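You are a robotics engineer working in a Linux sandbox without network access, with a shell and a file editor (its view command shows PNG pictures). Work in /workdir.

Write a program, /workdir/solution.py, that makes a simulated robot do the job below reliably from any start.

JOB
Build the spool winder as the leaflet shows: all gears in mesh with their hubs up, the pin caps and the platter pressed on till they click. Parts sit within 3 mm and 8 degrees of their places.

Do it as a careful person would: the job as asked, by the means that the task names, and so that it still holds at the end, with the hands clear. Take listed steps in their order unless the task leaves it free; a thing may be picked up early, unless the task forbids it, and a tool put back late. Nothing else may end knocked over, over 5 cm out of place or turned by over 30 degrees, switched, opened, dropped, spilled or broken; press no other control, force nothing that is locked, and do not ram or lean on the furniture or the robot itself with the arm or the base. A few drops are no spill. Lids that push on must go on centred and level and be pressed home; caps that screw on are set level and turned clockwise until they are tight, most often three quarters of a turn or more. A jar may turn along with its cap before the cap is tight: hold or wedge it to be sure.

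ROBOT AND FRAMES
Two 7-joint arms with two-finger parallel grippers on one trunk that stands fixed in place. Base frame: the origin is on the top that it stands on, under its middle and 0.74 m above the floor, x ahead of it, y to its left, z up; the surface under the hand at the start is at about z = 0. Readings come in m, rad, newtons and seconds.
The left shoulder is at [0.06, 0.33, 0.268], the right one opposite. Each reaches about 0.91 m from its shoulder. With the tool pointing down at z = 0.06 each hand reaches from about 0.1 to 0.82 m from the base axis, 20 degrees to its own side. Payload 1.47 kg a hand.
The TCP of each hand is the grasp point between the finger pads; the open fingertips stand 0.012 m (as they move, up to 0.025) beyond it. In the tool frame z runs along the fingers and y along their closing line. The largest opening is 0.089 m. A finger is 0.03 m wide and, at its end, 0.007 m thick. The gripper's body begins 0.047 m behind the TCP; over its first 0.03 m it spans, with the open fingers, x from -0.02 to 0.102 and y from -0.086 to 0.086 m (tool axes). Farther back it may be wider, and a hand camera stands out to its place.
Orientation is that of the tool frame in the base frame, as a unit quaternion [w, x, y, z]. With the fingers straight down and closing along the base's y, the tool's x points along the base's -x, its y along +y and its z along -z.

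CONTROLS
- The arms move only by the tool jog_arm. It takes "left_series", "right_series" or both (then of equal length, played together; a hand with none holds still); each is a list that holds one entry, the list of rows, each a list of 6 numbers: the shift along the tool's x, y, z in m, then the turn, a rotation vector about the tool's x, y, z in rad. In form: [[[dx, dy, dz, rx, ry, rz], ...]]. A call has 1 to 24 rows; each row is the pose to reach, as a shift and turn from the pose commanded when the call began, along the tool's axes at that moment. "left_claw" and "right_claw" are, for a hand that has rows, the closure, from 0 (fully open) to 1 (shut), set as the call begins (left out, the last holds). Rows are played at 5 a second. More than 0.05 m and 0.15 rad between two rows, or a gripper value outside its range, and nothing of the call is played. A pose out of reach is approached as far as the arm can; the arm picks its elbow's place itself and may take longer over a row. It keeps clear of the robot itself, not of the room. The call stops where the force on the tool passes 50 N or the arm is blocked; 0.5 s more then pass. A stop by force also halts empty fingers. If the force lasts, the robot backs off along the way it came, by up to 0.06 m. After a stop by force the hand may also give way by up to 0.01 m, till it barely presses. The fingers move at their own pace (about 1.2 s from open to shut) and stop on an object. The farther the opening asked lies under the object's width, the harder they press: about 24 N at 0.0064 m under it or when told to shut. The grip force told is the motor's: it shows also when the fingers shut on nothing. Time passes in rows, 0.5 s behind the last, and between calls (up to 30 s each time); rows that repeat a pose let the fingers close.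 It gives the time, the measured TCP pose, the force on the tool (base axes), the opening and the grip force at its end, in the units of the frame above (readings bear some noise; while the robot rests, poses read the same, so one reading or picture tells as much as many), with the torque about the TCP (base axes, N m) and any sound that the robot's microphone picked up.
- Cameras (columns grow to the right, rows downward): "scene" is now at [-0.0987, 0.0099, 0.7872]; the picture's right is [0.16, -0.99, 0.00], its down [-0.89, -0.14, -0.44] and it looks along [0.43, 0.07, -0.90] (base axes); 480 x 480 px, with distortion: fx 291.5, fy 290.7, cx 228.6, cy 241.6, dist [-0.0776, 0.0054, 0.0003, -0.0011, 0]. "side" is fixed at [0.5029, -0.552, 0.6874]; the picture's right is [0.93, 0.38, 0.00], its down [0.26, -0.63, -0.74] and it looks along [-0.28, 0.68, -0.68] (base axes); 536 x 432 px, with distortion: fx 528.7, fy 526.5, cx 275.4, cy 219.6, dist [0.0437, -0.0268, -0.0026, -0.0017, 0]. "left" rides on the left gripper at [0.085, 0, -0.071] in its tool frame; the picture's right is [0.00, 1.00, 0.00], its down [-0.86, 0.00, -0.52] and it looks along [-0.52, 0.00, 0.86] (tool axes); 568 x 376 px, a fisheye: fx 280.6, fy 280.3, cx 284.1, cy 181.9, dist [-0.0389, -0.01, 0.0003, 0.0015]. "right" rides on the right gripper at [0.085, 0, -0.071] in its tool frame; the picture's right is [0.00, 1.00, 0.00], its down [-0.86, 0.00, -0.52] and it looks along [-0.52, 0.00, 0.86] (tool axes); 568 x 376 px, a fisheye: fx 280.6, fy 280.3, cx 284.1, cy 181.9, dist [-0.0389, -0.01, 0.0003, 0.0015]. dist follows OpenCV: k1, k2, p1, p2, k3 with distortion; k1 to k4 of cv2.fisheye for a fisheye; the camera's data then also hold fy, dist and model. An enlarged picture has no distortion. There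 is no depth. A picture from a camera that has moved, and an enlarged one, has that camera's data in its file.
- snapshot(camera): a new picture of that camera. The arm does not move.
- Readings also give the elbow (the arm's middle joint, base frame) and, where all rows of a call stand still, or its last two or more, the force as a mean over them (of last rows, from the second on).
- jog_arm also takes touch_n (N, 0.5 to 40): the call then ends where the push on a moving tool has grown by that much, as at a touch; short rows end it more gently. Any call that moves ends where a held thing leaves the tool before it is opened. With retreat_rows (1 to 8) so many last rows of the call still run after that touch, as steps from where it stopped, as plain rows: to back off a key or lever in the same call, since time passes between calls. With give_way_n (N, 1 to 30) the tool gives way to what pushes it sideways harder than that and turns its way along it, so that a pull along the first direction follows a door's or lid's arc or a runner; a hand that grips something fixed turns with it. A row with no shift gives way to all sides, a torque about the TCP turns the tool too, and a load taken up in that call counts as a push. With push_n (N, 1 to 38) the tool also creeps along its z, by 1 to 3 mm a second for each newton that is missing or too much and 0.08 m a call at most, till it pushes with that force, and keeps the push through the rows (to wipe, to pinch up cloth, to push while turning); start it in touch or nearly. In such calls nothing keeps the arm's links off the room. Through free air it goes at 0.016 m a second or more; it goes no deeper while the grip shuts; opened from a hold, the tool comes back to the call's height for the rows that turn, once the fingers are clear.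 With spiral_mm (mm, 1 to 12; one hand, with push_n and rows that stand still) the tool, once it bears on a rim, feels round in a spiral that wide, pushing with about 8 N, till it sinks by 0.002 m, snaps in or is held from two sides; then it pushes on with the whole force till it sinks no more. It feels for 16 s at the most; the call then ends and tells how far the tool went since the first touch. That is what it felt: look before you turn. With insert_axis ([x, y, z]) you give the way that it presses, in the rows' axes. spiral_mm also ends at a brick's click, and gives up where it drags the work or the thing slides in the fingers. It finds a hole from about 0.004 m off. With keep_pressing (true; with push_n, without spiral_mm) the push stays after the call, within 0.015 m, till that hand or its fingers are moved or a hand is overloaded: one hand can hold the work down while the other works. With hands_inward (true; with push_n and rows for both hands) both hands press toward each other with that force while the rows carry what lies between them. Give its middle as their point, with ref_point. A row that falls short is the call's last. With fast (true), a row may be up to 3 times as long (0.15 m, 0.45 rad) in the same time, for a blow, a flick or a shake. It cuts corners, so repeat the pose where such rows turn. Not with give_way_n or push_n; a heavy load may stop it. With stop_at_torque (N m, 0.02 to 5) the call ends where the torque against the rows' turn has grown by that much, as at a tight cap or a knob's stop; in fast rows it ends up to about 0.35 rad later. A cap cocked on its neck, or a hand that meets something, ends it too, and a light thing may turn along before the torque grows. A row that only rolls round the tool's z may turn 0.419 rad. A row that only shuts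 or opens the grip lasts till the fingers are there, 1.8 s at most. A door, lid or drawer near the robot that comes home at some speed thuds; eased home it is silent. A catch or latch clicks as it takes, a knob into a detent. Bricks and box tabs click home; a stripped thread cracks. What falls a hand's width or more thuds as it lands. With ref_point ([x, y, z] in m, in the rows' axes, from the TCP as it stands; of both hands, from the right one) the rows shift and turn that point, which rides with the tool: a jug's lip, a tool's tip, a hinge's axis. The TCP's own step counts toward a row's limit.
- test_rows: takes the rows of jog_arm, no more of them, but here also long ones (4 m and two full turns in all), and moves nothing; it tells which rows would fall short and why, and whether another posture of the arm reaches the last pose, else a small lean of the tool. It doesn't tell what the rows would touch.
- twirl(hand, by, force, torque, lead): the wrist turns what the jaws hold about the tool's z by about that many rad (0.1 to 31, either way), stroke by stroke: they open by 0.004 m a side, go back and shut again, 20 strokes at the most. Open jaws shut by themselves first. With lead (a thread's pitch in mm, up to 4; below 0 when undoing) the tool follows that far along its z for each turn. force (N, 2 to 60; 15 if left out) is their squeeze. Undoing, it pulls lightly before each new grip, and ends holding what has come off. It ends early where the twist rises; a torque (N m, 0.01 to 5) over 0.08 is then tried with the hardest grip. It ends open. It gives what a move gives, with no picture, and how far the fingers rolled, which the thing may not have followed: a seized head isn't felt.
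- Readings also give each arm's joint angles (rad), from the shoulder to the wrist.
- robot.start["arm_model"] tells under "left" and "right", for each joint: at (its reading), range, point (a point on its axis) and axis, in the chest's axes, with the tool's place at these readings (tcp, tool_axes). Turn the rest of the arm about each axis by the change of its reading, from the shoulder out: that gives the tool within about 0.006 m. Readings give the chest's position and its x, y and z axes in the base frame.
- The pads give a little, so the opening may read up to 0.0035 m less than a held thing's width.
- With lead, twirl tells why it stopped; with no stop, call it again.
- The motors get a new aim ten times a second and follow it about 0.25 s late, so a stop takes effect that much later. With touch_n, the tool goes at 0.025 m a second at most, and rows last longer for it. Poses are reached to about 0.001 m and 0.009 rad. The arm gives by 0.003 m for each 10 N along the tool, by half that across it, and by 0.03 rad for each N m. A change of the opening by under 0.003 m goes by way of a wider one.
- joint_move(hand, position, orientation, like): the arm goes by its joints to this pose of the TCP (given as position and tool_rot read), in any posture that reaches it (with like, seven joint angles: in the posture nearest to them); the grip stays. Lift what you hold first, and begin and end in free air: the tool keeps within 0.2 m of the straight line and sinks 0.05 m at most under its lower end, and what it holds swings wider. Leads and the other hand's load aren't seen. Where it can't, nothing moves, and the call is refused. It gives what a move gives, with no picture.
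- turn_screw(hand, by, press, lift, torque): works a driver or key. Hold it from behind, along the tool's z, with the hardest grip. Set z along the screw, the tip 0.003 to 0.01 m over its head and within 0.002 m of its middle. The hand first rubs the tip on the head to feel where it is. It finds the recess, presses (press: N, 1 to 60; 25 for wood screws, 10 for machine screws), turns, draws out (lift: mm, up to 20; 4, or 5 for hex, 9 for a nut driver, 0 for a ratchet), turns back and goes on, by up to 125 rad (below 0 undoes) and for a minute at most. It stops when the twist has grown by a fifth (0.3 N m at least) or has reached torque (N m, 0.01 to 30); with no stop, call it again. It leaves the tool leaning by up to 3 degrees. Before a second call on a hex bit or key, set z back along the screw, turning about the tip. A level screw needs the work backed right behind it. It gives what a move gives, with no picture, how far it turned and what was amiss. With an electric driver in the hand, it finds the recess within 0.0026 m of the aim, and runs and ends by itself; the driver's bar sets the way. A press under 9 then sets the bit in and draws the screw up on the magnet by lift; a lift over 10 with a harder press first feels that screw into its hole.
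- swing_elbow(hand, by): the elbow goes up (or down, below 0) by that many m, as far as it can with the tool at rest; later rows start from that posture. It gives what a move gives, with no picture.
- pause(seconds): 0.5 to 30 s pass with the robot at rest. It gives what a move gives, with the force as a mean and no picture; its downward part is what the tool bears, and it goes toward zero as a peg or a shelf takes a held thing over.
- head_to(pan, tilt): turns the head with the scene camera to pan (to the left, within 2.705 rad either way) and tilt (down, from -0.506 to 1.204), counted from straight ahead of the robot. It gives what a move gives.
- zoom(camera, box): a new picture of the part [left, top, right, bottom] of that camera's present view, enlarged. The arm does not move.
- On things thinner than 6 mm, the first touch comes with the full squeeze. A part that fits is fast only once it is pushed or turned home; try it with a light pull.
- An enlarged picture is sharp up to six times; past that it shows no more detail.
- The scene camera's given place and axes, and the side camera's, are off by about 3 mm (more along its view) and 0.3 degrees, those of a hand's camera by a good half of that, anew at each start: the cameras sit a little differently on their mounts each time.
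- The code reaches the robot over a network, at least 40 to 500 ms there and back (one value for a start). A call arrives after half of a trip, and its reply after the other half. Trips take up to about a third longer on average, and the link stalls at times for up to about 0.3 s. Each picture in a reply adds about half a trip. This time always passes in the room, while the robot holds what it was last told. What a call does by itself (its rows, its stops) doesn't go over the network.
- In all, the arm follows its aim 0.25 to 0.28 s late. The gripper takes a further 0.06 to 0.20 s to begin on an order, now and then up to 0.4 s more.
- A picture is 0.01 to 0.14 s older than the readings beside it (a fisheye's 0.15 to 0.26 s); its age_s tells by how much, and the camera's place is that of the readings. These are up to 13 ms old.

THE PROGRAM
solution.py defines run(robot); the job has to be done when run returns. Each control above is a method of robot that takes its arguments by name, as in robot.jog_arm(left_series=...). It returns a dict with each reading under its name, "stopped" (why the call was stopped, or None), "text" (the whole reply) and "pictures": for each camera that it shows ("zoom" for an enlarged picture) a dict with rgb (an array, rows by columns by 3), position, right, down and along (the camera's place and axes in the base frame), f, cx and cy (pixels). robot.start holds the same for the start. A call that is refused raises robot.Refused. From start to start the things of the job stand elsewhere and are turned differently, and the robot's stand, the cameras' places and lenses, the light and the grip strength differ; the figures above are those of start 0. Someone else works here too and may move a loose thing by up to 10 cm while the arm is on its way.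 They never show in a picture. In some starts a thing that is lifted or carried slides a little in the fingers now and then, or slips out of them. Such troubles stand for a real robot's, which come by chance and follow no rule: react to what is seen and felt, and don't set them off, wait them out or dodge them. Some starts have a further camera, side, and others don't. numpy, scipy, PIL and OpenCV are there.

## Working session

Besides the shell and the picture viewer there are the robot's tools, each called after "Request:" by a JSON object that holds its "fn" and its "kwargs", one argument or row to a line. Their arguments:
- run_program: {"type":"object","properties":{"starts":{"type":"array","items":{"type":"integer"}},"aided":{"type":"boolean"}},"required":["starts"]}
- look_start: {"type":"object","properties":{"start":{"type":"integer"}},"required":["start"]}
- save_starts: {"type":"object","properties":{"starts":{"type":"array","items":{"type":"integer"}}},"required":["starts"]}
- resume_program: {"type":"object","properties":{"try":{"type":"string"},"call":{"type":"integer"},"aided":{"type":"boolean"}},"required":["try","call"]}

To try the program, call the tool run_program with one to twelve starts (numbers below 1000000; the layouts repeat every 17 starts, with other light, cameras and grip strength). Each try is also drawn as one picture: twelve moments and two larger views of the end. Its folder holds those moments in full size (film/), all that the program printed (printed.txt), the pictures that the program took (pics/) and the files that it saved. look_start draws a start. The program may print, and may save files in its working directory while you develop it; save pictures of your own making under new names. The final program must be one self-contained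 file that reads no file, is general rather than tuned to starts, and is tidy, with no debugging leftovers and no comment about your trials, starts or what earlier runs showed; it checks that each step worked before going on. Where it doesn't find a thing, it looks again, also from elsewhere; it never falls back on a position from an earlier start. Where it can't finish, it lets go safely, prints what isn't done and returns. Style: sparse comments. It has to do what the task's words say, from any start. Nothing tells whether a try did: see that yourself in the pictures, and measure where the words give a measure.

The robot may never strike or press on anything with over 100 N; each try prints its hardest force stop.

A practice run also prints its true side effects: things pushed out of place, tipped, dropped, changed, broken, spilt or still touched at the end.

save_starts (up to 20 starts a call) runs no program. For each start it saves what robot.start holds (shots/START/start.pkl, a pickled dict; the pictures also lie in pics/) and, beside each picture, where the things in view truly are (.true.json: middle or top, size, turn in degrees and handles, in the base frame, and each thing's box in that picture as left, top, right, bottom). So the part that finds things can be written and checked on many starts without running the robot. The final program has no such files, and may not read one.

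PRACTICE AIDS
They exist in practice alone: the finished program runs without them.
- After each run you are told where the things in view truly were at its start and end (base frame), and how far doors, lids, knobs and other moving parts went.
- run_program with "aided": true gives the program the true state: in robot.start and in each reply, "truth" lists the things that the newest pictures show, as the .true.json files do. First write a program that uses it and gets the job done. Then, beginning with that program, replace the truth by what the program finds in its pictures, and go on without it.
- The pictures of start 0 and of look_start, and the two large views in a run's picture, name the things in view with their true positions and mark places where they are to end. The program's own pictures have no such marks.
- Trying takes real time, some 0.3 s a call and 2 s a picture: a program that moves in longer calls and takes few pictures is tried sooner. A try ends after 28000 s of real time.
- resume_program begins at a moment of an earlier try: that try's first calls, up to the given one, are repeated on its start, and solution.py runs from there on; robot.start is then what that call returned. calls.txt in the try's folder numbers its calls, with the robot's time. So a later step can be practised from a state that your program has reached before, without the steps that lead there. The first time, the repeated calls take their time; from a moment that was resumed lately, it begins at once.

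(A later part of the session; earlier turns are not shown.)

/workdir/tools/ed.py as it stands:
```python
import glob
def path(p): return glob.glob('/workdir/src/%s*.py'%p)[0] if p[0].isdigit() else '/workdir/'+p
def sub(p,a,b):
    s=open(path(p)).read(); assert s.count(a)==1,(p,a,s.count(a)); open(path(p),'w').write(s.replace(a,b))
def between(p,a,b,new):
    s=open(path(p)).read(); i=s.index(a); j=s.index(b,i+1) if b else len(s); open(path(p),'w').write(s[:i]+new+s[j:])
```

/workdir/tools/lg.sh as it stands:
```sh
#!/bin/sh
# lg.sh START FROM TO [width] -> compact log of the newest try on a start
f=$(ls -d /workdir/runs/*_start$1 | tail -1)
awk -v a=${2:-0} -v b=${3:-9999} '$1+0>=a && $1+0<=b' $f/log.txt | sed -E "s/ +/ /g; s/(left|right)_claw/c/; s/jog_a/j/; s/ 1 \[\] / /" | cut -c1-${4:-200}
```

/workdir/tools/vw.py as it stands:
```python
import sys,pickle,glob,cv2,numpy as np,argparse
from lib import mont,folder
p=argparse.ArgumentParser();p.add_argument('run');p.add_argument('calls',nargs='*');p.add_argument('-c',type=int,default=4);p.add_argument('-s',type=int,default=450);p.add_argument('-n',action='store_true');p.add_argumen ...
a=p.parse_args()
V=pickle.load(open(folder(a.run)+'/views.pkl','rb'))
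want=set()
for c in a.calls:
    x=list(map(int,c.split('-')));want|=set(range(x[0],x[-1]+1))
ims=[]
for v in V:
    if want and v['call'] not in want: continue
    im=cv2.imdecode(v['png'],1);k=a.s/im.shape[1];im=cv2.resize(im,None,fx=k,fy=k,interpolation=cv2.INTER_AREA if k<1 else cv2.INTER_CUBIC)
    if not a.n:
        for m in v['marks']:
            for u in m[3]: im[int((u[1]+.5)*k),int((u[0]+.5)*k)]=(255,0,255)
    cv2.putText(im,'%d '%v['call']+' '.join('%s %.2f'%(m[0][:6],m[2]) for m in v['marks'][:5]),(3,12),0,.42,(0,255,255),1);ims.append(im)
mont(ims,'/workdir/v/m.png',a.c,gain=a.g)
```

Request:
{"fn": "run_program", "kwargs": {
  "starts": [51,55,56,57,58,60,61,62,63,64,65,66],
  "aided": true
}}

```text
start 51: the program ran to its end; ended at 496 s after 318 calls; force stops 0; side effects: none; picture: runs/022_start51/film.png
truly, at the start (base frame, m): winder base middle [0.309, 0.028, 0.041], turned 131.0 degrees; sun gear middle [0.227, -0.131, 0.01], turned 107.0 degrees; bronze bush middle [0.146, -0.238, 0.01], turned -35.0 degrees; planet gear middle [0.451, 0.047, 0.01], turned -19.0 degrees; bronze bush middle [0.118, 0.001, 0.01], turned -107.0 degrees; planet gear middle [0.233, -0.227, 0.01], turned 93.0 degrees; bronze bush middle [0.227, 0.208, 0.01], turned 23.0 degrees; planet gear middle [0.365, -0.154, 0.01], turned -165.0 degrees; ring gear middle [0.132, 0.212, 0.017], turned 8.0 degrees; pin cap middle [0.129, -0.043, 0.006], turned -74.0 degrees; pin cap middle [0.181, -0.032, 0.006], turned 52.0 degrees; pin cap middle [0.412, 0.158, 0.006], turned 168.0 degrees; spool platter middle [0.365, 0.301, 0.024], turned -1.0 degrees; spool winder leaflet middle [0.592, 0.111, 0.133], turned -90.0 degrees; radio module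 middle [0.353, -0.332, 0.019], turned -96.0 degrees
truly, at the end (base frame, m): winder base middle [0.309, 0.028, 0.041], turned 131.0 degrees; sun gear middle [0.305, 0.025, 0.064], turned -122.0 degrees; bronze bush middle [0.299, 0.054, 0.064], turned -82.0 degrees; planet gear middle [0.283, 0.006, 0.064], turned -50.0 degrees; bronze bush middle [0.334, 0.015, 0.064], turned -126.0 degrees; planet gear middle [0.3, 0.054, 0.064], turned -80.0 degrees; bronze bush middle [0.283, 0.006, 0.064], turned 47.0 degrees; planet gear middle [0.334, 0.015, 0.064], turned 99.0 degrees; ring gear middle [0.305, 0.025, 0.071], turned -14.0 degrees; pin cap middle [0.3, 0.054, 0.08], turned -94.0 degrees; pin cap middle [0.334, 0.015, 0.08], turned 139.0 degrees; pin cap middle [0.283, 0.005, 0.08], turned 150.0 degrees; spool platter middle [0.305, 0.025, 0.106], turned -170.0 degrees; spool winder leaflet middle [0.592, 0.111, 0.133], turned -90.0 degrees; radio module middle [0.353, -0.332, 0.019], turned -96.0 degrees; relay middle [0.353, -0.389, 0.012], turned -83.0 degrees
[318] calls 318 time 495.3 cpu 98 MB 205

start 55: the program ran to its end; ended at 562 s after 325 calls; force stops 0; side effects: none; picture: runs/022_start55/film.png
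truly, at the start (base frame, m): winder base middle [0.328, 0.158, 0.041], turned -81.0 degrees; sun gear middle [0.481, 0.236, 0.01], turned 153.0 degrees; bronze bush middle [0.175, 0.183, 0.01], turned -143.0 degrees; planet gear middle [0.206, -0.046, 0.01], turned 133.0 degrees; bronze bush middle [0.464, 0.015, 0.01], turned 126.0 degrees; planet gear middle [0.452, -0.175, 0.01], turned 75.0 degrees; bronze bush middle [0.484, 0.117, 0.01], turned -127.0 degrees; planet gear middle [0.328, 0.029, 0.01], turned -60.0 degrees; ring gear middle [0.195, 0.425, 0.017], turned -16.0 degrees; pin cap middle [0.233, 0.262, 0.006], turned 8.0 degrees; pin cap middle [0.481, 0.062, 0.006], turned 52.0 degrees; pin cap middle [0.445, 0.141, 0.006], turned 17.0 degrees; spool platter middle [0.423, 0.375, 0.024], turned 66.0 degrees; spool winder leaflet middle [0.642, 0.161, 0.133], turned -90.0 degrees
truly, at the end (base frame, m): winder base middle [0.328, 0.158, 0.041], turned -81.0 degrees; sun gear middle [0.334, 0.159, 0.064], turned 55.0 degrees; bronze bush middle [0.315, 0.182, 0.064], turned -28.0 degrees; planet gear middle [0.315, 0.182, 0.064], turned 71.0 degrees; bronze bush middle [0.323, 0.131, 0.064], turned 143.0 degrees; planet gear middle [0.323, 0.131, 0.064], turned -142.0 degrees; bronze bush middle [0.363, 0.163, 0.064], turned -74.0 degrees; planet gear middle [0.363, 0.163, 0.064], turned -55.0 degrees; ring gear middle [0.334, 0.158, 0.071], turned -46.0 degrees; pin cap middle [0.314, 0.182, 0.08], turned 30.0 degrees; pin cap middle [0.323, 0.131, 0.08], turned -178.0 degrees; pin cap middle [0.363, 0.164, 0.08], turned 26.0 degrees; spool platter middle [0.334, 0.158, 0.106], turned 99.0 degrees; spool winder leaflet middle [0.642, 0.161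, 0.133], turned -90.0 degrees
[148] planet gear: the fingers missed the planet gear
[152] planet gear: the planet gear is no longer where it was
[283] ring gear: the left hand met something
[325] calls 325 time 561.7 cpu 98 MB 258

start 56: the program ran to its end; ended at 626 s after 568 calls; force stops 0; side effects: none; picture: runs/022_start56/film.png
truly, at the start (base frame, m): winder base middle [0.394, 0.329, 0.041], turned -82.0 degrees; sun gear middle [0.386, 0.135, 0.01], turned 166.0 degrees; bronze bush middle [0.356, 0.074, 0.01], turned 100.0 degrees; planet gear middle [0.268, 0.318, 0.01], turned 76.0 degrees; bronze bush middle [0.233, 0.148, 0.01], turned 69.0 degrees; planet gear middle [0.181, 0.171, 0.01], turned -77.0 degrees; bronze bush middle [0.32, 0.107, 0.01], turned 53.0 degrees; planet gear middle [0.452, 0.039, 0.01], turned 40.0 degrees; ring gear middle [0.084, 0.493, 0.017], turned 129.0 degrees; pin cap middle [0.168, 0.263, 0.006], turned -96.0 degrees; pin cap middle [0.083, 0.176, 0.006], turned 58.0 degrees; pin cap middle [0.285, 0.151, 0.006], turned -71.0 degrees; spool platter middle [0.36, 0.529, 0.024], turned 164.0 degrees; spool winder leaflet middle [0.592, 0.311, 0.133], turned -90.0 degrees; radio module middle [0.353, -0.132, 0.019], turned -96.0 degrees; relay middle [0.353, -0.189, 0.012], turned -83.0 degrees
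truly, at the end (base frame, m): winder base middle [0.394, 0.329, 0.041], turned -82.0 degrees; sun gear middle [0.399, 0.33, 0.064], turned -155.0 degrees; bronze bush middle [0.388, 0.302, 0.064], turned 11.0 degrees; planet gear middle [0.443, -0.001, 0.01], turned 30.0 degrees; bronze bush middle [0.38, 0.354, 0.064], turned -150.0 degrees; planet gear middle [0.38, 0.354, 0.064], turned 37.0 degrees; bronze bush middle [0.441, 0.336, 0.064], turned 157.0 degrees; planet gear middle [0.389, 0.302, 0.064], turned 7.0 degrees; ring gear middle [0.084, 0.493, 0.017], turned 129.0 degrees; pin cap middle [0.168, 0.263, 0.006], turned -96.0 degrees; pin cap middle [0.083, 0.176, 0.006], turned 58.0 degrees; pin cap middle [0.285, 0.151, 0.006], turned -71.0 degrees; spool platter middle [0.36, 0.529, 0.024], turned 164.0 degrees; radio module middle [0.353, -0.132, 0.019], turned -96.0 degrees; relay middle [0.353, -0.189, 0.012], turned -83.0 degrees; blade fuse middle [0.353, -0.249, 0.014], turned -90.0 degrees
[59] bush: the bush is no longer where it was
[120] bush: the base is no longer where it was
[194] planet gear: the left arm declines the way
[235] planet gear: the base is no longer where it was
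[288] planet gear: the base is no longer where it was
[359] planet gear: the planet gear did not go on
[363] planet gear: the base is no longer where it was
[432] planet gear: the planet gear did not go on
[456] planet gear: the planet gear did not go on
[484] planet gear: the base is no longer where it was
[559] planet gear: the planet gear did not go on
[568] not done: 1 x planet gear
[568] not done: 3 x pin cap
[568] not done: 1 x ring gear
[568] not done: 1 x platter
[568] calls 568 time 626.3 cpu 184 MB 274

start 57: the program ran to its end; ended at 954 s after 890 calls; force stops 0; side effects: none; picture: runs/022_start57/film.png
truly, at the start (base frame, m): winder base middle [0.392, 0.183, 0.041], turned -90.0 degrees; sun gear middle [0.589, -0.16, 0.01], turned -133.0 degrees; bronze bush middle [0.498, 0.046, 0.01], turned -11.0 degrees; planet gear middle [0.453, -0.038, 0.01], turned 43.0 degrees; bronze bush middle [0.06, 0.072, 0.01], turned 10.0 degrees; planet gear middle [0.347, -0.005, 0.01], turned 173.0 degrees; bronze bush middle [0.241, -0.061, 0.01], turned 16.0 degrees; planet gear middle [0.235, 0.206, 0.01], turned -100.0 degrees; ring gear middle [0.236, 0.397, 0.017], turned 116.0 degrees; pin cap middle [0.398, -0.071, 0.006], turned -39.0 degrees; pin cap middle [0.228, 0.058, 0.006], turned 2.0 degrees; pin cap middle [0.306, -0.078, 0.006], turned -138.0 degrees; spool platter middle [0.414, 0.374, 0.024], turned -81.0 degrees; spool winder leaflet middle [0.64, 0.176, 0.133], turned -87.0 degrees; radio module middle [0.403, -0.282, 0.019], turned -96.0 degrees; relay middle [0.403, -0.339, 0.012], turned -83.0 degrees
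truly, at the end (base frame, m): winder base middle [0.392, 0.183, 0.041], turned -90.0 degrees; sun gear middle [0.397, 0.183, 0.064], turned -15.0 degrees; bronze bush middle [0.382, 0.157, 0.064], turned -56.0 degrees; planet gear middle [0.382, 0.156, 0.064], turned 149.0 degrees; bronze bush middle [0.383, 0.209, 0.064], turned -137.0 degrees; planet gear middle [0.428, 0.182, 0.064], turned -94.0 degrees; bronze bush middle [0.428, 0.183, 0.064], turned 72.0 degrees; planet gear middle [0.383, 0.209, 0.064], turned 89.0 degrees; ring gear middle [0.398, 0.182, 0.071], turned 44.0 degrees; pin cap middle [0.427, 0.183, 0.08], turned 5.0 degrees; pin cap middle [0.383, 0.209, 0.08], turned -134.0 degrees; pin cap middle [0.382, 0.157, 0.08], turned 130.0 degrees; spool platter middle [0.402, 0.186, 0.112], turned -98.0 degrees
[281] platter: the platter slipped out of the fingers
[368] platter: no platter was found
[451] platter: no platter was found
[538] platter: no platter was found
[621] platter: no platter was found
[711] platter: no platter was found
[799] platter: no platter was found
[890] platter: no platter was found
[890] not done: 1 x platter
[890] calls 890 time 953.5 cpu 104 MB 240

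start 58: the program ran to its end; ended at 569 s after 372 calls; force stops 0; side effects: none; picture: runs/022_start58/film.png
truly, at the start (base frame, m): winder base middle [0.209, 0.162, 0.041], turned 172.0 degrees; sun gear middle [0.311, -0.259, 0.01], turned -169.0 degrees; bronze bush middle [0.372, 0.028, 0.01], turned -141.0 degrees; planet gear middle [0.084, -0.01, 0.01], turned -15.0 degrees; bronze bush middle [0.298, -0.208, 0.01], turned -114.0 degrees; planet gear middle [0.311, 0.0, 0.01], turned 81.0 degrees; bronze bush middle [0.388, 0.166, 0.01], turned 119.0 degrees; planet gear middle [0.331, 0.189, 0.01], turned -144.0 degrees; ring gear middle [0.241, 0.37, 0.017], turned 127.0 degrees; pin cap middle [0.332, -0.164, 0.006], turned 99.0 degrees; pin cap middle [0.094, 0.153, 0.006], turned 103.0 degrees; pin cap middle [0.229, 0.021, 0.006], turned -133.0 degrees; spool platter middle [0.398, 0.294, 0.024], turned 90.0 degrees; spool winder leaflet middle [0.592, 0.111, 0.133], turned -90.0 degrees
truly, at the end (base frame, m): winder base middle [0.209, 0.163, 0.041], turned 172.0 degrees; sun gear middle [0.208, 0.158, 0.064], turned -82.0 degrees; bronze bush middle [0.204, 0.128, 0.064], turned -11.0 degrees; planet gear middle [0.236, 0.169, 0.064], turned 112.0 degrees; bronze bush middle [0.184, 0.176, 0.064], turned 106.0 degrees; planet gear middle [0.205, 0.129, 0.064], turned -130.0 degrees; bronze bush middle [0.236, 0.169, 0.064], turned -84.0 degrees; planet gear middle [0.184, 0.176, 0.064], turned 170.0 degrees; ring gear middle [0.209, 0.158, 0.071], turned 177.0 degrees; pin cap middle [0.204, 0.128, 0.08], turned 48.0 degrees; pin cap middle [0.184, 0.176, 0.08], turned -113.0 degrees; pin cap middle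 [0.236, 0.169, 0.08], turned 25.0 degrees; spool platter middle [0.209, 0.158, 0.106], turned -128.0 degrees; spool winder leaflet middle [0.592, 0.111, 0.133], turned -90.0 degrees
[106] bush: the bush is no longer where it was
[372] calls 372 time 568.7 cpu 98 MB 205

start 60: the program ran to its end; ended at 1415 s after 1000 calls; force stops 0; side effects: none; picture: runs/022_start60/film.png
truly, at the start (base frame, m): winder base middle [0.351, 0.144, 0.041], turned -100.0 degrees; sun gear middle [0.329, 0.286, 0.01], turned 77.0 degrees; bronze bush middle [0.504, 0.136, 0.01], turned 106.0 degrees; planet gear middle [0.347, -0.103, 0.01], turned -34.0 degrees; bronze bush middle [0.311, 0.006, 0.01], turned 67.0 degrees; planet gear middle [0.143, 0.201, 0.01], turned 45.0 degrees; bronze bush middle [0.428, -0.105, 0.01], turned 71.0 degrees; planet gear middle [0.27, -0.135, 0.01], turned 18.0 degrees; ring gear middle [0.21, 0.382, 0.017], turned -68.0 degrees; pin cap middle [0.232, 0.043, 0.006], turned 99.0 degrees; pin cap middle [0.255, -0.043, 0.006], turned -173.0 degrees; pin cap middle [0.169, 0.116, 0.006], turned 84.0 degrees; spool platter middle [0.384, 0.41, 0.024], turned 149.0 degrees; radio module middle [0.403, -0.282, 0.019], turned -96.0 degrees; spool winder leaflet middle [0.646, 0.161, 0.133], turned -91.0 degrees; relay middle [0.403, -0.339, 0.012], turned -83.0 degrees
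truly, at the end (base frame, m): winder base middle [0.352, 0.145, 0.041], turned -99.0 degrees; sun gear middle [0.356, 0.144, 0.064], turned 33.0 degrees; bronze bush middle [0.346, 0.172, 0.064], turned 143.0 degrees; planet gear middle [0.386, 0.14, 0.064], turned 55.0 degrees; bronze bush middle [0.337, 0.121, 0.064], turned 86.0 degrees; planet gear middle [0.346, 0.173, 0.064], turned -7.0 degrees; bronze bush middle [0.386, 0.139, 0.064], turned 76.0 degrees; planet gear middle [0.338, 0.121, 0.064], turned -63.0 degrees; ring gear middle [0.358, 0.144, 0.071], turned -63.0 degrees; pin cap middle [0.386, 0.139, 0.08], turned -179.0 degrees; pin cap middle [0.337, 0.121, 0.08], turned -64.0 degrees; pin cap middle [0.346, 0.172, 0.08], turned 14.0 degrees; spool platter middle [0.36, 0.417, 0.024], turned 91.0 degrees; radio module middle [0.403, -0.282, 0.019], turned -96.0 degrees; control board middle [0.293, -0.364, 0.014], turned -88.0 degrees; relay middle [0.403, -0.339, 0.012], turned -83.0 degrees
[164] planet gear: the planet gear did not go on
[309] platter: the base is no longer where it was
[395] platter: the base was not found
[505] platter: the base was not found
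[604] platter: the base was not found
[704] platter: the base was not found
[804] platter: the base was not found
[904] platter: the base was not found
[1000] platter: the base was not found
[1000] not done: 1 x platter
[1000] calls 1000 time 1414.7 cpu 684 MB 245

start 61: the program ran to its end; ended at 472 s after 308 calls; force stops 0; side effects: none; picture: runs/022_start61/film.png
truly, at the start (base frame, m): winder base middle [0.416, 0.177, 0.041], turned -169.0 degrees; sun gear middle [0.175, 0.247, 0.01], turned -98.0 degrees; bronze bush middle [0.239, -0.076, 0.01], turned 171.0 degrees; planet gear middle [0.284, -0.17, 0.01], turned 39.0 degrees; bronze bush middle [0.116, 0.026, 0.01], turned -168.0 degrees; planet gear middle [0.46, 0.051, 0.01], turned -177.0 degrees; bronze bush middle [0.27, 0.058, 0.01], turned -146.0 degrees; planet gear middle [0.361, -0.025, 0.01], turned 118.0 degrees; ring gear middle [0.193, 0.416, 0.017], turned 29.0 degrees; pin cap middle [0.312, 0.067, 0.006], turned 85.0 degrees; pin cap middle [0.245, 0.102, 0.006], turned -100.0 degrees; pin cap middle [0.169, -0.04, 0.006], turned -112.0 degrees; spool platter middle [0.363, 0.378, 0.024], turned 99.0 degrees; spool winder leaflet middle [0.652, 0.109, 0.133], turned -90.0 degrees; radio module middle [0.403, -0.282, 0.019], turned -96.0 degrees; relay middle [0.403, -0.339, 0.012], turned -83.0 degrees
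truly, at the end (base frame, m): winder base middle [0.416, 0.176, 0.041], turned -169.0 degrees; sun gear middle [0.418, 0.172, 0.064], turned -65.0 degrees; bronze bush middle [0.424, 0.142, 0.064], turned 154.0 degrees; planet gear middle [0.441, 0.191, 0.064], turned 41.0 degrees; bronze bush middle [0.44, 0.191, 0.064], turned 52.0 degrees; planet gear middle [0.39, 0.181, 0.064], turned -108.0 degrees; bronze bush middle [0.39, 0.181, 0.064], turned -164.0 degrees; planet gear middle [0.424, 0.142, 0.064], turned -168.0 degrees; ring gear middle [0.418, 0.171, 0.071], turned 26.0 degrees; pin cap middle [0.423, 0.142, 0.08], turned -176.0 degrees; pin cap middle [0.44, 0.191, 0.08], turned -178.0 degrees; pin cap middle [0.389, 0.181, 0.08], turned 17.0 degrees; spool platter middle [0.418, 0.171, 0.106], turned 71.0 degrees; spool winder leaflet middle [0.652, 0.109, 0.133], turned -90.0 degrees
[308] calls 308 time 471.7 cpu 94 MB 241

start 62: the program ran to its end; ended at 488 s after 313 calls; force stops 0; side effects: none; picture: runs/022_start62/film.png
truly, at the start (base frame, m): winder base middle [0.314, 0.172, 0.041], turned 89.0 degrees; sun gear middle [0.171, 0.241, 0.01], turned -162.0 degrees; bronze bush middle [0.316, 0.031, 0.01], turned -164.0 degrees; planet gear middle [0.451, 0.185, 0.01], turned -77.0 degrees; bronze bush middle [0.408, 0.128, 0.01], turned -88.0 degrees; planet gear middle [0.452, 0.027, 0.01], turned -140.0 degrees; bronze bush middle [0.112, 0.059, 0.01], turned 177.0 degrees; planet gear middle [0.342, -0.147, 0.01], turned 72.0 degrees; ring gear middle [0.243, 0.399, 0.017], turned 9.0 degrees; pin cap middle [0.409, -0.145, 0.006], turned -97.0 degrees; pin cap middle [0.506, 0.189, 0.006], turned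 163.0 degrees; pin cap middle [0.461, 0.136, 0.006], turned -49.0 degrees; spool platter middle [0.402, 0.396, 0.024], turned 96.0 degrees; radio module middle [0.403, -0.282, 0.019], turned -96.0 degrees; spool winder leaflet middle [0.641, 0.196, 0.133], turned -93.0 degrees; relay middle [0.403, -0.339, 0.012], turned -83.0 degrees
truly, at the end (base frame, m): winder base middle [0.315, 0.172, 0.041], turned 89.0 degrees; sun gear middle [0.31, 0.172, 0.064], turned -167.0 degrees; bronze bush middle [0.324, 0.146, 0.064], turned -179.0 degrees; planet gear middle [0.28, 0.172, 0.064], turned -117.0 degrees; bronze bush middle [0.28, 0.172, 0.064], turned 93.0 degrees; planet gear middle [0.324, 0.146, 0.064], turned -89.0 degrees; bronze bush middle [0.325, 0.198, 0.064], turned -168.0 degrees; planet gear middle [0.325, 0.198, 0.064], turned 58.0 degrees; ring gear middle [0.311, 0.171, 0.071], turned 4.0 degrees; pin cap middle [0.324, 0.146, 0.08], turned -115.0 degrees; pin cap middle [0.325, 0.198, 0.08], turned -3.0 degrees; pin cap middle [0.28, 0.172, 0.08], turned 11.0 degrees; spool platter middle [0.311, 0.171, 0.106], turned 29.0 degrees; spool winder leaflet middle [0.641, 0.196, 0.133], turned -93.0 degrees
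[229] pin cap: the pin cap does not sit in the fingers as it did
[232] pin cap: the pin cap does not sit in the fingers as it did
[267] ring gear: the ring gear is no longer where it was
[313] calls 313 time 487.8 cpu 106 MB 246

start 63: the program ran to its end; ended at 434 s after 307 calls; force stops 0; side effects: none; picture: runs/022_start63/film.png
truly, at the start (base frame, m): winder base middle [0.202, 0.055, 0.041], turned 104.0 degrees; sun gear middle [0.36, 0.06, 0.01], turned 131.0 degrees; bronze bush middle [0.302, -0.173, 0.01], turned 135.0 degrees; planet gear middle [0.143, -0.121, 0.01], turned 140.0 degrees; bronze bush middle [0.402, -0.083, 0.01], turned 150.0 degrees; planet gear middle [0.394, -0.004, 0.01], turned 14.0 degrees; bronze bush middle [0.317, -0.204, 0.01], turned -32.0 degrees; planet gear middle [0.25, -0.118, 0.01], turned -93.0 degrees; ring gear middle [0.181, 0.218, 0.017], turned -8.0 degrees; pin cap middle [0.257, -0.243, 0.006], turned 41.0 degrees; pin cap middle [0.461, -0.181, 0.006], turned -169.0 degrees; pin cap middle [0.297, -0.069, 0.006], turned -41.0 degrees; spool platter middle [0.371, 0.346, 0.024], turned 123.0 degrees; spool winder leaflet middle [0.596, 0.075, 0.133], turned -90.0 degrees; radio module middle [0.353, -0.332, 0.019], turned -96.0 degrees; relay middle [0.353, -0.389, 0.012], turned -83.0 degrees
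truly, at the end (base frame, m): winder base middle [0.202, 0.055, 0.041], turned 105.0 degrees; sun gear middle [0.197, 0.054, 0.064], turned 86.0 degrees; bronze bush middle [0.169, 0.047, 0.064], turned -151.0 degrees; planet gear middle [0.169, 0.047, 0.064], turned 46.0 degrees; bronze bush middle [0.205, 0.083, 0.064], turned -91.0 degrees; planet gear middle [0.219, 0.033, 0.064], turned 20.0 degrees; bronze bush middle [0.219, 0.033, 0.064], turned -31.0 degrees; planet gear middle [0.206, 0.084, 0.064], turned -73.0 degrees; ring gear middle [0.198, 0.055, 0.071], turned 41.0 degrees; pin cap middle [0.168, 0.047, 0.08], turned -50.0 degrees; pin cap middle [0.219, 0.033, 0.08], turned -168.0 degrees; pin cap middle [0.205, 0.083, 0.08], turned -42.0 degrees; spool platter middle [0.198, 0.055, 0.106], turned 45.0 degrees; spool winder leaflet middle [0.596, 0.075, 0.133], turned -90.0 degrees; radio module middle [0.353, -0.332, 0.019], turned -96.0 degrees
[307] calls 307 time 433.8 cpu 94 MB 200

start 64: the program ran to its end; ended at 706 s after 529 calls; force stops 0; side effects: none; picture: runs/022_start64/film.png
truly, at the start (base frame, m): winder base middle [0.286, 0.236, 0.041], turned 46.0 degrees; sun gear middle [0.423, 0.312, 0.01], turned -92.0 degrees; bronze bush middle [0.402, 0.06, 0.01], turned -41.0 degrees; planet gear middle [0.265, -0.03, 0.01], turned -169.0 degrees; bronze bush middle [0.319, 0.109, 0.01], turned 1.0 degrees; planet gear middle [0.033, 0.13, 0.01], turned 143.0 degrees; bronze bush middle [0.512, 0.019, 0.01], turned 3.0 degrees; planet gear middle [0.37, 0.373, 0.01], turned -99.0 degrees; ring gear middle [0.176, 0.449, 0.017], turned 122.0 degrees; pin cap middle [0.363, 0.083, 0.006], turned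 126.0 degrees; pin cap middle [0.474, 0.446, 0.006], turned -87.0 degrees; pin cap middle [0.478, 0.188, 0.006], turned -72.0 degrees; spool platter middle [0.373, 0.516, 0.024], turned 9.0 degrees; radio module middle [0.403, -0.182, 0.019], turned -96.0 degrees; spool winder leaflet middle [0.632, 0.296, 0.133], turned -90.0 degrees; relay middle [0.403, -0.239, 0.012], turned -83.0 degrees
truly, at the end (base frame, m): winder base middle [0.286, 0.237, 0.041], turned 46.0 degrees; sun gear middle [0.282, 0.24, 0.064], turned -118.0 degrees; bronze bush middle [0.311, 0.249, 0.064], turned 6.0 degrees; planet gear middle [0.275, 0.211, 0.064], turned -14.0 degrees; bronze bush middle [0.256, 0.282, 0.064], turned -179.0 degrees; planet gear middle [0.282, -0.024, 0.01], turned -120.0 degrees; bronze bush middle [0.275, 0.211, 0.064], turned -11.0 degrees; planet gear middle [0.312, 0.249, 0.064], turned -135.0 degrees; ring gear middle [0.176, 0.449, 0.017], turned 122.0 degrees; pin cap middle [0.363, 0.083, 0.006], turned 126.0 degrees; pin cap middle [0.474, 0.446, 0.006], turned -87.0 degrees; pin cap middle [0.478, 0.188, 0.006], turned -72.0 degrees; spool platter middle [0.373, 0.516, 0.024], turned 9.0 degrees; radio module middle [0.403, -0.182, 0.019], turned -96.0 degrees; relay middle [0.403, -0.239, 0.012], turned -83.0 degrees; control board middle [0.293, -0.264, 0.014], turned -88.0 degrees
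[124] bush: the base is no longer where it was
[186] planet gear: no way was found for the right arm
[209] planet gear: the base is no longer where it was
[288] planet gear: the base is no longer where it was
[342] planet gear: the base is no longer where it was
[430] planet gear: the planet gear did not go on
[454] planet gear: the planet gear did not go on
[495] planet gear: the planet gear did not go on
[519] planet gear: the planet gear did not go on
[529] not done: 1 x planet gear
[529] not done: 3 x pin cap
[529] not done: 1 x ring gear
[529] not done: 1 x platter
[529] calls 529 time 706.1 cpu 175 MB 257

start 65: the program ran to its end; ended at 449 s after 325 calls; force stops 0; side effects: none; picture: runs/022_start65/film.png
truly, at the start (base frame, m): winder base middle [0.388, 0.145, 0.041], turned 33.0 degrees; sun gear middle [0.098, 0.008, 0.01], turned 115.0 degrees; bronze bush middle [0.253, -0.098, 0.01], turned -126.0 degrees; planet gear middle [0.251, 0.089, 0.01], turned -56.0 degrees; bronze bush middle [0.302, -0.002, 0.01], turned -158.0 degrees; planet gear middle [0.158, 0.081, 0.01], turned 140.0 degrees; bronze bush middle [0.216, -0.094, 0.01], turned -22.0 degrees; planet gear middle [0.193, -0.016, 0.01], turned -136.0 degrees; ring gear middle [0.188, 0.223, 0.017], turned 50.0 degrees; pin cap middle [0.392, -0.077, 0.006], turned -10.0 degrees; pin cap middle [0.444, -0.034, 0.006], turned 7.0 degrees; pin cap middle [0.29, -0.099, 0.006], turned -1.0 degrees; spool platter middle [0.388, 0.423, 0.024], turned 44.0 degrees; radio module middle [0.403, -0.282, 0.019], turned -96.0 degrees; spool winder leaflet middle [0.652, 0.173, 0.133], turned -90.0 degrees; relay middle [0.403, -0.339, 0.012], turned -83.0 degrees
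truly, at the end (base frame, m): winder base middle [0.389, 0.145, 0.041], turned 33.0 degrees; sun gear middle [0.386, 0.149, 0.064], turned 169.0 degrees; bronze bush middle [0.369, 0.174, 0.064], turned 177.0 degrees; planet gear middle [0.416, 0.151, 0.064], turned -119.0 degrees; bronze bush middle [0.373, 0.122, 0.064], turned 173.0 degrees; planet gear middle [0.37, 0.174, 0.064], turned 63.0 degrees; bronze bush middle [0.416, 0.151, 0.064], turned -19.0 degrees; planet gear middle [0.373, 0.122, 0.064], turned -147.0 degrees; ring gear middle [0.386, 0.148, 0.071], turned 58.0 degrees; pin cap middle [0.416, 0.151, 0.08], turned 38.0 degrees; pin cap middle [0.372, 0.122, 0.08], turned 144.0 degrees; pin cap middle [0.369, 0.174, 0.08], turned -27.0 degrees; spool platter middle [0.386, 0.148, 0.106], turned -26.0 degrees; spool winder leaflet middle [0.652, 0.173, 0.133], turned -90.0 degrees
[239] pin cap: the pin cap does not sit in the fingers as it did
[325] calls 325 time 448.5 cpu 99 MB 245

start 66: the program ran to its end; ended at 492 s after 311 calls; force stops 0; side effects: none; picture: runs/022_start66/film.png
truly, at the start (base frame, m): winder base middle [0.203, 0.172, 0.041], turned -149.0 degrees; sun gear middle [0.309, -0.048, 0.01], turned -27.0 degrees; bronze bush middle [0.514, -0.114, 0.01], turned -14.0 degrees; planet gear middle [0.475, -0.028, 0.01], turned 114.0 degrees; bronze bush middle [0.297, 0.03, 0.01], turned -13.0 degrees; planet gear middle [0.435, 0.066, 0.01], turned -36.0 degrees; bronze bush middle [0.224, -0.022, 0.01], turned 148.0 degrees; planet gear middle [0.352, -0.183, 0.01], turned -3.0 degrees; ring gear middle [0.209, 0.371, 0.017], turned 121.0 degrees; pin cap middle [0.355, 0.099, 0.006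], turned 41.0 degrees; pin cap middle [0.231, 0.019, 0.006], turned -138.0 degrees; pin cap middle [0.153, -0.047, 0.006], turned 26.0 degrees; spool platter middle [0.424, 0.368, 0.024], turned 140.0 degrees; spool winder leaflet middle [0.642, 0.161, 0.133], turned -90.0 degrees; radio module middle [0.403, -0.282, 0.019], turned -96.0 degrees; relay middle [0.403, -0.339, 0.012], turned -83.0 degrees
truly, at the end (base frame, m): winder base middle [0.203, 0.173, 0.041], turned -149.0 degrees; sun gear middle [0.206, 0.168, 0.064], turned -17.0 degrees; bronze bush middle [0.221, 0.143, 0.064], turned -60.0 degrees; planet gear middle [0.221, 0.143, 0.064], turned -176.0 degrees; bronze bush middle [0.176, 0.168, 0.064], turned 39.0 degrees; planet gear middle [0.176, 0.168, 0.064], turned -148.0 degrees; bronze bush middle [0.221, 0.195, 0.064], turned 137.0 degrees; planet gear middle [0.221, 0.195, 0.064], turned 123.0 degrees; ring gear middle [0.207, 0.169, 0.071], turned 66.0 degrees; pin cap middle [0.222, 0.143, 0.08], turned 10.0 degrees; pin cap middle [0.176, 0.168, 0.08], turned -76.0 degrees; pin cap middle [0.22, 0.195, 0.08], turned 100.0 degrees; spool platter middle [0.207, 0.169, 0.106], turned -29.0 degrees; spool winder leaflet middle [0.642, 0.161, 0.133], turned -90.0 degrees
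[75] bush: the bush is no longer where it was
[311] calls 311 time 491.4 cpu 97 MB 236
```

```bash
cd /workdir
tools/lg.sh 56 107 126 200 | grep -v "grasp0" | sed -E 's/ q \[[^]]*\]//' ; echo; tools/lg.sh 64 111 128 200 | grep -v "grasp0" | sed -E 's/ q \[[^]]*\]//'; cd tools; python3 vw.py s56 110 113 120 -c 3 -s 520; cp ../v/m.png ../v/m1.png;  python3 vw.py s64 114 117 124 -c 3 -s 520; python3 -c "
import cv2,numpy as np
cv2.imwrite('../v/m.png',np.vstack([cv2.imread('../v/m1.png'),cv2.imread('../v/m.png')]))"
```

```text
 107 117 j l 1 [0. 0. 0.] {'c': 0.81} -> [441.4 336.5 87.2] F [0.1, -0.5, -0.4] w 0.0167 0.1 
 108 119 j l 5 [ 0. 0. -20.] -> [440.9 335.9 107.1] F [-0.4, 0.6, 0.1] w 0.0167 0.0 
 109 120 j l 4 [ 0. 0. -65.21] -> [438.8 335.4 169.8] F [-0.2, -0.1, -0.5] w 0.0167 0.1 
 110 120 fit base (411.1 331.1 -0.7 y-171.6 t0.0) q0.41
 110 120 fit base (411.3 331.3 0.0 y-171.6 t0.0) q0.41
 110 120 fit sun gear (409.8 333.1 54.0 y5.9 t0.0) q0.14
 110 120 fit bush (440.9 335.7 53.9 y113.4 t0.0) q0.62
 110 120 ===== bush
 110 120 == approach left 5.2 (228.2 145.3 34.2 y-15.0 t180.0) [-0.83 -0.76 0. 2.84 0. 1.06 -0.57]
 111 123 joint l -> [227.3 145.2 169.9] F [0.1, -0.1, 0.6] w 0.0167 0.0 
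 112 123 fit bush (233.4 146.2 0.0 y0.0 t0.0) q0.64
 113 126 j l 8 [ 4.78 -2.25 117.8 ] {'c': 0.73} -> [233.9 146. 52.8] F [0.1, -0.2, -0.1] w 0.0235 0.1 
 114 126 fit bush (235.3 146.4 -0.1 y0.0 t0.0) q0.66
 115 127 j l 5 [ 1.83 -0.68 18. ] {'touch_n': 5} -> [235.6 146. 33.3] F [0.3, 0.2, -0.9] w 0.0235 0.2 
 116 129 j l 1 [0. 0. 0.] {'c': 1.0} -> [235.5 146. 33.2] F [0.6, -0.2, -0.7] w 0.0119 25.1 
 117 129 fit bush (235.1 145.5 0.0 y0.0 t0.2) q0.68
 117 129 grasp (-0.3 0.6 33.2 y-15.2 t179.8) [235.1 145.5 10. ] TRUE [233. 147. 10.] y69.0 t0 z0.0
 118 131 j l 7 [ 0. 0. -135.8] -> [235. 147.7 170.1] F [0.1, 0.1, 0.0] w 0.0119 24.9 
 118 131 == approach left load 8.8 (392.1 354.7 87.2 y128.3 t179.8) [ 0.07 -0.39 0. 2.6 0. 0.94 -2.16]
 119 134 joint l -> [392.3 355.3 169.8] F [0.1, 0.0, -0.2] w 0.0119 24.8 
 120 134 fit base (407.9 334.7 -1.3 y-169.9 t0.0) q0.18
 120 134 !! bush: the base is no longer where it was
 120 134 == survey for ['base']

 111 136 joint r -> [316.3 104.9 170.8] F [0.3, -0.8, -0.1] w 0.017 0.0 
 112 136 fit bush (320.6 106.9 0.0 y0.0 t0.0) q0.70
 113 139 j r 8 [ 1.5 -4.46 117.8 ] {'c': 0.73} -> [321.3 105.9 52.3] F [-1.1, -0.2, 0.0] w 0.0243 0.0 
 114 139 fit bush (320.6 106.9 0.0 y0.0 t0.0) q0.69
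 115 141 j r 5 [ 0. -0.01 18. ] {'touch_n': 5} -> [320.9 106.2 34.1] F [0.0, -0.8, -0.1] w 0.0243 0.1 
 116 142 j r 1 [0. 0. 0.] {'c': 1.0} -> [320.7 106.2 34. ] F [0.2, -0.5, -0.3] w 0.0122 26.3 
 117 142 fit bush (320.3 106.7 0.0 y0.0 t0.2) q0.68
 117 142 grasp (-0.8 -0.0 34.0 y-45.0 t179.6) [320.3 106.7 10. ] TRUE [319. 109. 10.] y1.0 t0 z0.0
 118 145 j r 7 [ -0. 0. -135.8] -> [319.5 107.5 170.8] F [-0.5, -0.8, 0.4] w 0.0122 25.9 
 118 145 == approach right load 8.8 (258.7 260.0 88.0 y135.9 t179.6) [ 0.61 0.79 0.95 1.4 -0.64 1.28 -0.78]
 119 147 joint r -> [268.9 187.2 142.5] F [-0.3, -0.5, -0.3] w 0.0122 26.3 
 120 150 joint r -> [259.4 259.6 170.4] F [0.4, -0.1, -0.3] w 0.0122 25.5 
 121 150 fit base (280.4 241.4 -0.8 y-44.3 t0.0) q0.54
 121 150 fit base (280.2 241.6 0.0 y-44.2 t0.0) q0.52
 121 150 fit sun gear (280.1 241.7 54.0 y-30.9 t0.0) q0.42
 122 150 fit bush (259.6 260.1 136.4 y-179.4 t0.6) q0.53
 122 150 fit bush (260.8 258.8 135.0 y-179.4 t0.6) q0.59
 122 150 grasp (-1.8 0.5 35.4 y-45.0 t179.1) [260.78 258.86 145.03] TRUE [262. 257. 146.] y-178.0 t0 z0.136
 123 153 j r 7 [ 3.27 1.24 47.64] -> [258.4 263. 122.3] F [-0.8, 0.5, -0.1] w 0.0122 26.2 
 124 153 fit base (278.8 244.2 0.7 y-43.0 t0.0) q0.31
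 124 153 !! bush: the base is no longer where it was
 125 155 j r 5 [ -0. 0. -20.] -> [258.1 263. 142.7] F [0.4, 0.2, 0.4] w 0.0122 25.9 
 126 156 j r 2 [ 0. 0. -30.] -> [258.1 263.2 171.9] F [0.6, -0.2, -0.3] w 0.0122 26.0 
 126 156 == survey for ['base']
 128 156 == found [('pin c', 475, 183, 0), ('pin c', 360, 79, 0), ('plane', 32, 126, 0), ('plane', 263, -34, 0), ('plane', 367, 368, 0), ('pin c', 471, 440, 0), ('platt', 371, 511, 0), ('ring ', 179, 
 128 156 ===== bush
 128 156 == approach right load 8.2 (257.8 257.5 89.4 y135.7 t179.1) [ 0.58 0.77 0.96 1.42 -0.63 1.26 -0.78]
```

View /workdir/v/m.png

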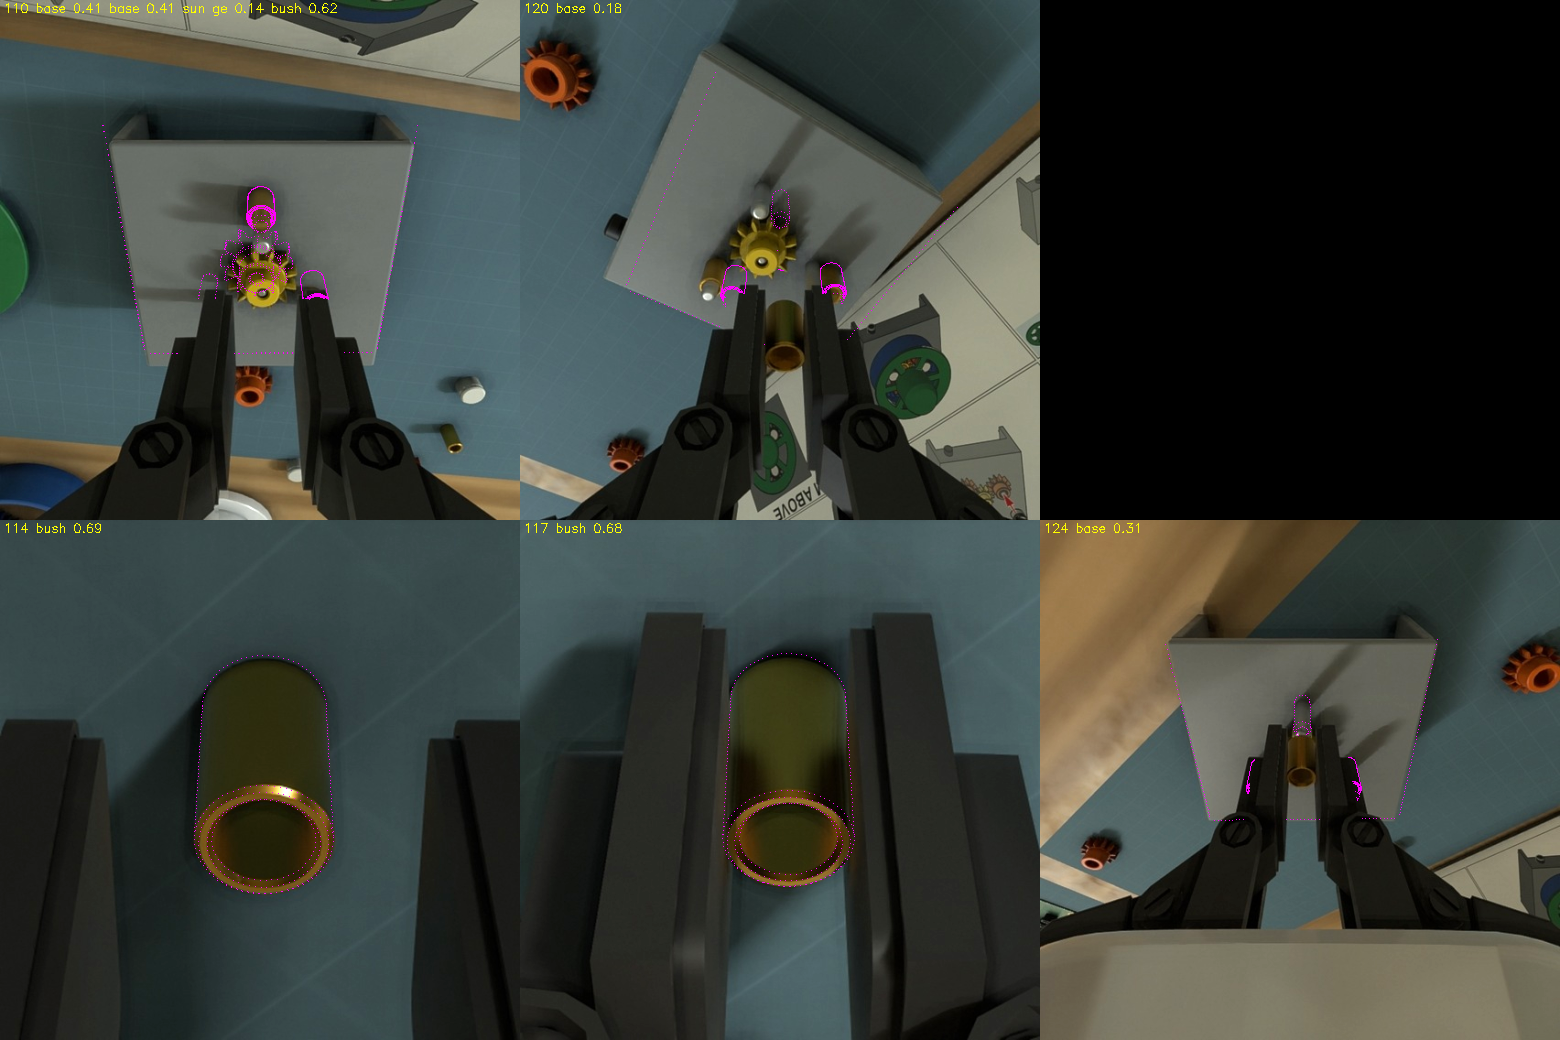

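```bash
cd /workdir && tools/lg.sh 60 292 310 200 | grep "fit [br]\|!!" ; tools/lg.sh 57 268 283 200 | grep -v "fit [sp][ul][na][ n]"| sed -E 's/ q \[[^]]*\]//' ; cd tools; python3 vw.py s60 309-311 -c 3 -s 520; cp ../v/m.png ../v/m1.png;  python3 vw.py s57 278-283 -c 3 -s 520; python3 -c "
import cv2,numpy as np
cv2.imwrite('../v/m.png',np.vstack([cv2.imread('../v/m1.png'),cv2.imread('../v/m.png')[:520]]))"
```

```text
 297 457 fit base (354.1 144.3 0.3 y170.4 t0.0) q0.54
 297 457 fit base (354.0 144.3 0.0 y170.5 t0.0) q0.53
 297 457 fit ring gear (354.6 144.3 53.9 y6.8 t0.0) q0.57
 297 457 fit ring gear (354.6 144.3 54.0 y6.8 t0.0) q0.57
 309 482 fit base (353.7 139.0 -1.0 y168.9 t0.0) q0.22
 309 482 !! platter: the base is no longer where it was
 268 444 j l 21 [-0.12 -0.24 42. ] {'touch_n': 6} -> [426.7 140.3 98.5] F [-0.6, 0.4, 3.7] w 0.0074 27.9 
 268 444 short 0.2 [ 0.64 -0.84]
 269 445 j l 1 [0. 0. 0.] {'c': 0.86} -> [426.5 140.4 98.5] F [-0.2, -0.4, 0.9] w 0.013 0.2 
 270 447 j l 4 [ 0. -0. -20.] -> [425.6 139.6 115.6] F [-0.8, 0.4, 0.6] w 0.013 0.0 
 271 448 j l 3 [ -0. 0. -54.74] -> [424.5 141.1 168.8] F [1.7, 0.0, 0.2] w 0.013 0.0 
 272 448 fit base (399.0 183.2 -0.2 y179.6 t0.0) q0.56
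 272 448 fit base (399.0 183.0 0.0 y179.6 t0.0) q0.56
 272 448 fit ring gear (399.7 182.3 54.6 y-66.4 t0.0) q0.58
 272 448 fit ring gear (399.7 182.4 54.3 y-66.5 t0.0) q0.57
 272 448 ===== platter
 272 448 == approach left 0.7 (414.1 379.7 39.5 y-60.0 t180.0) [ 0.14 -0.3 0. 2.53 0. 0.92 1.19]
 273 454 joint l -> [413.8 380.2 170.9] F [-0.6, 0.4, -0.1] w 0.013 0.0 
 274 454 fit platter (413.1 376.1 0.1 y-21.5 t0.0) q0.63
 275 457 j l 7 [ 2.61 2.63 92.5 ] {'c': 0.3} -> [413.8 376.3 77.9] F [-0.7, 0.1, 0.1] w 0.0616 0.0 
 276 457 fit platter (413.4 375.1 0.0 y-21.3 t0.0) q0.61
 277 460 j l 10 [ 1. 0.26 38. ] {'touch_n': 5} -> [413.6 374.2 39.1] F [0.8, 0.4, 0.1] w 0.0616 0.0 
 278 462 j l 1 [0. 0. 0.] {'c': 1.0} -> [413.7 374.6 39.2] F [-0.2, 0.0, 0.2] w 0.0499 27.6 
 278 462 grasp0 (-0.5 -0.1 39.2 y-38.7 t179.7) TRUE [414. 374. 24.] y-81.0 t0 z0.0
 279 462 fit platter (413.7 375.5 0.0 y-21.3 t0.2) q0.55
 279 462 grasp (-0.7 -0.6 39.2 y-38.7 t179.9) [413.74 375.5 24. ] TRUE [414. 374. 24.] y-81.0 t0 z0.0
 280 465 j l 7 [ 0. 0. -130.5] -> [410.8 376.2 171.4] F [0.2, 0.0, -0.9] w 0.0499 27.2 
 280 465 == approach left load 1.4 (398.8 182.2 121.2 y-69.1 t179.9) [-0.42 -0.26 0.01 2.49 0. 0.91 0.79]
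 281 468 joint l -> [398.8 181.1 170.7] F [0.4, 1.0, -0.9] w 0.0 15.8 stopped (left hand): the held thing left the tool; the commanded pose is now the measured one 
 281 468 !! platter: the platter slipped out of the fingers
 281 468 == survey for ['platter']
```

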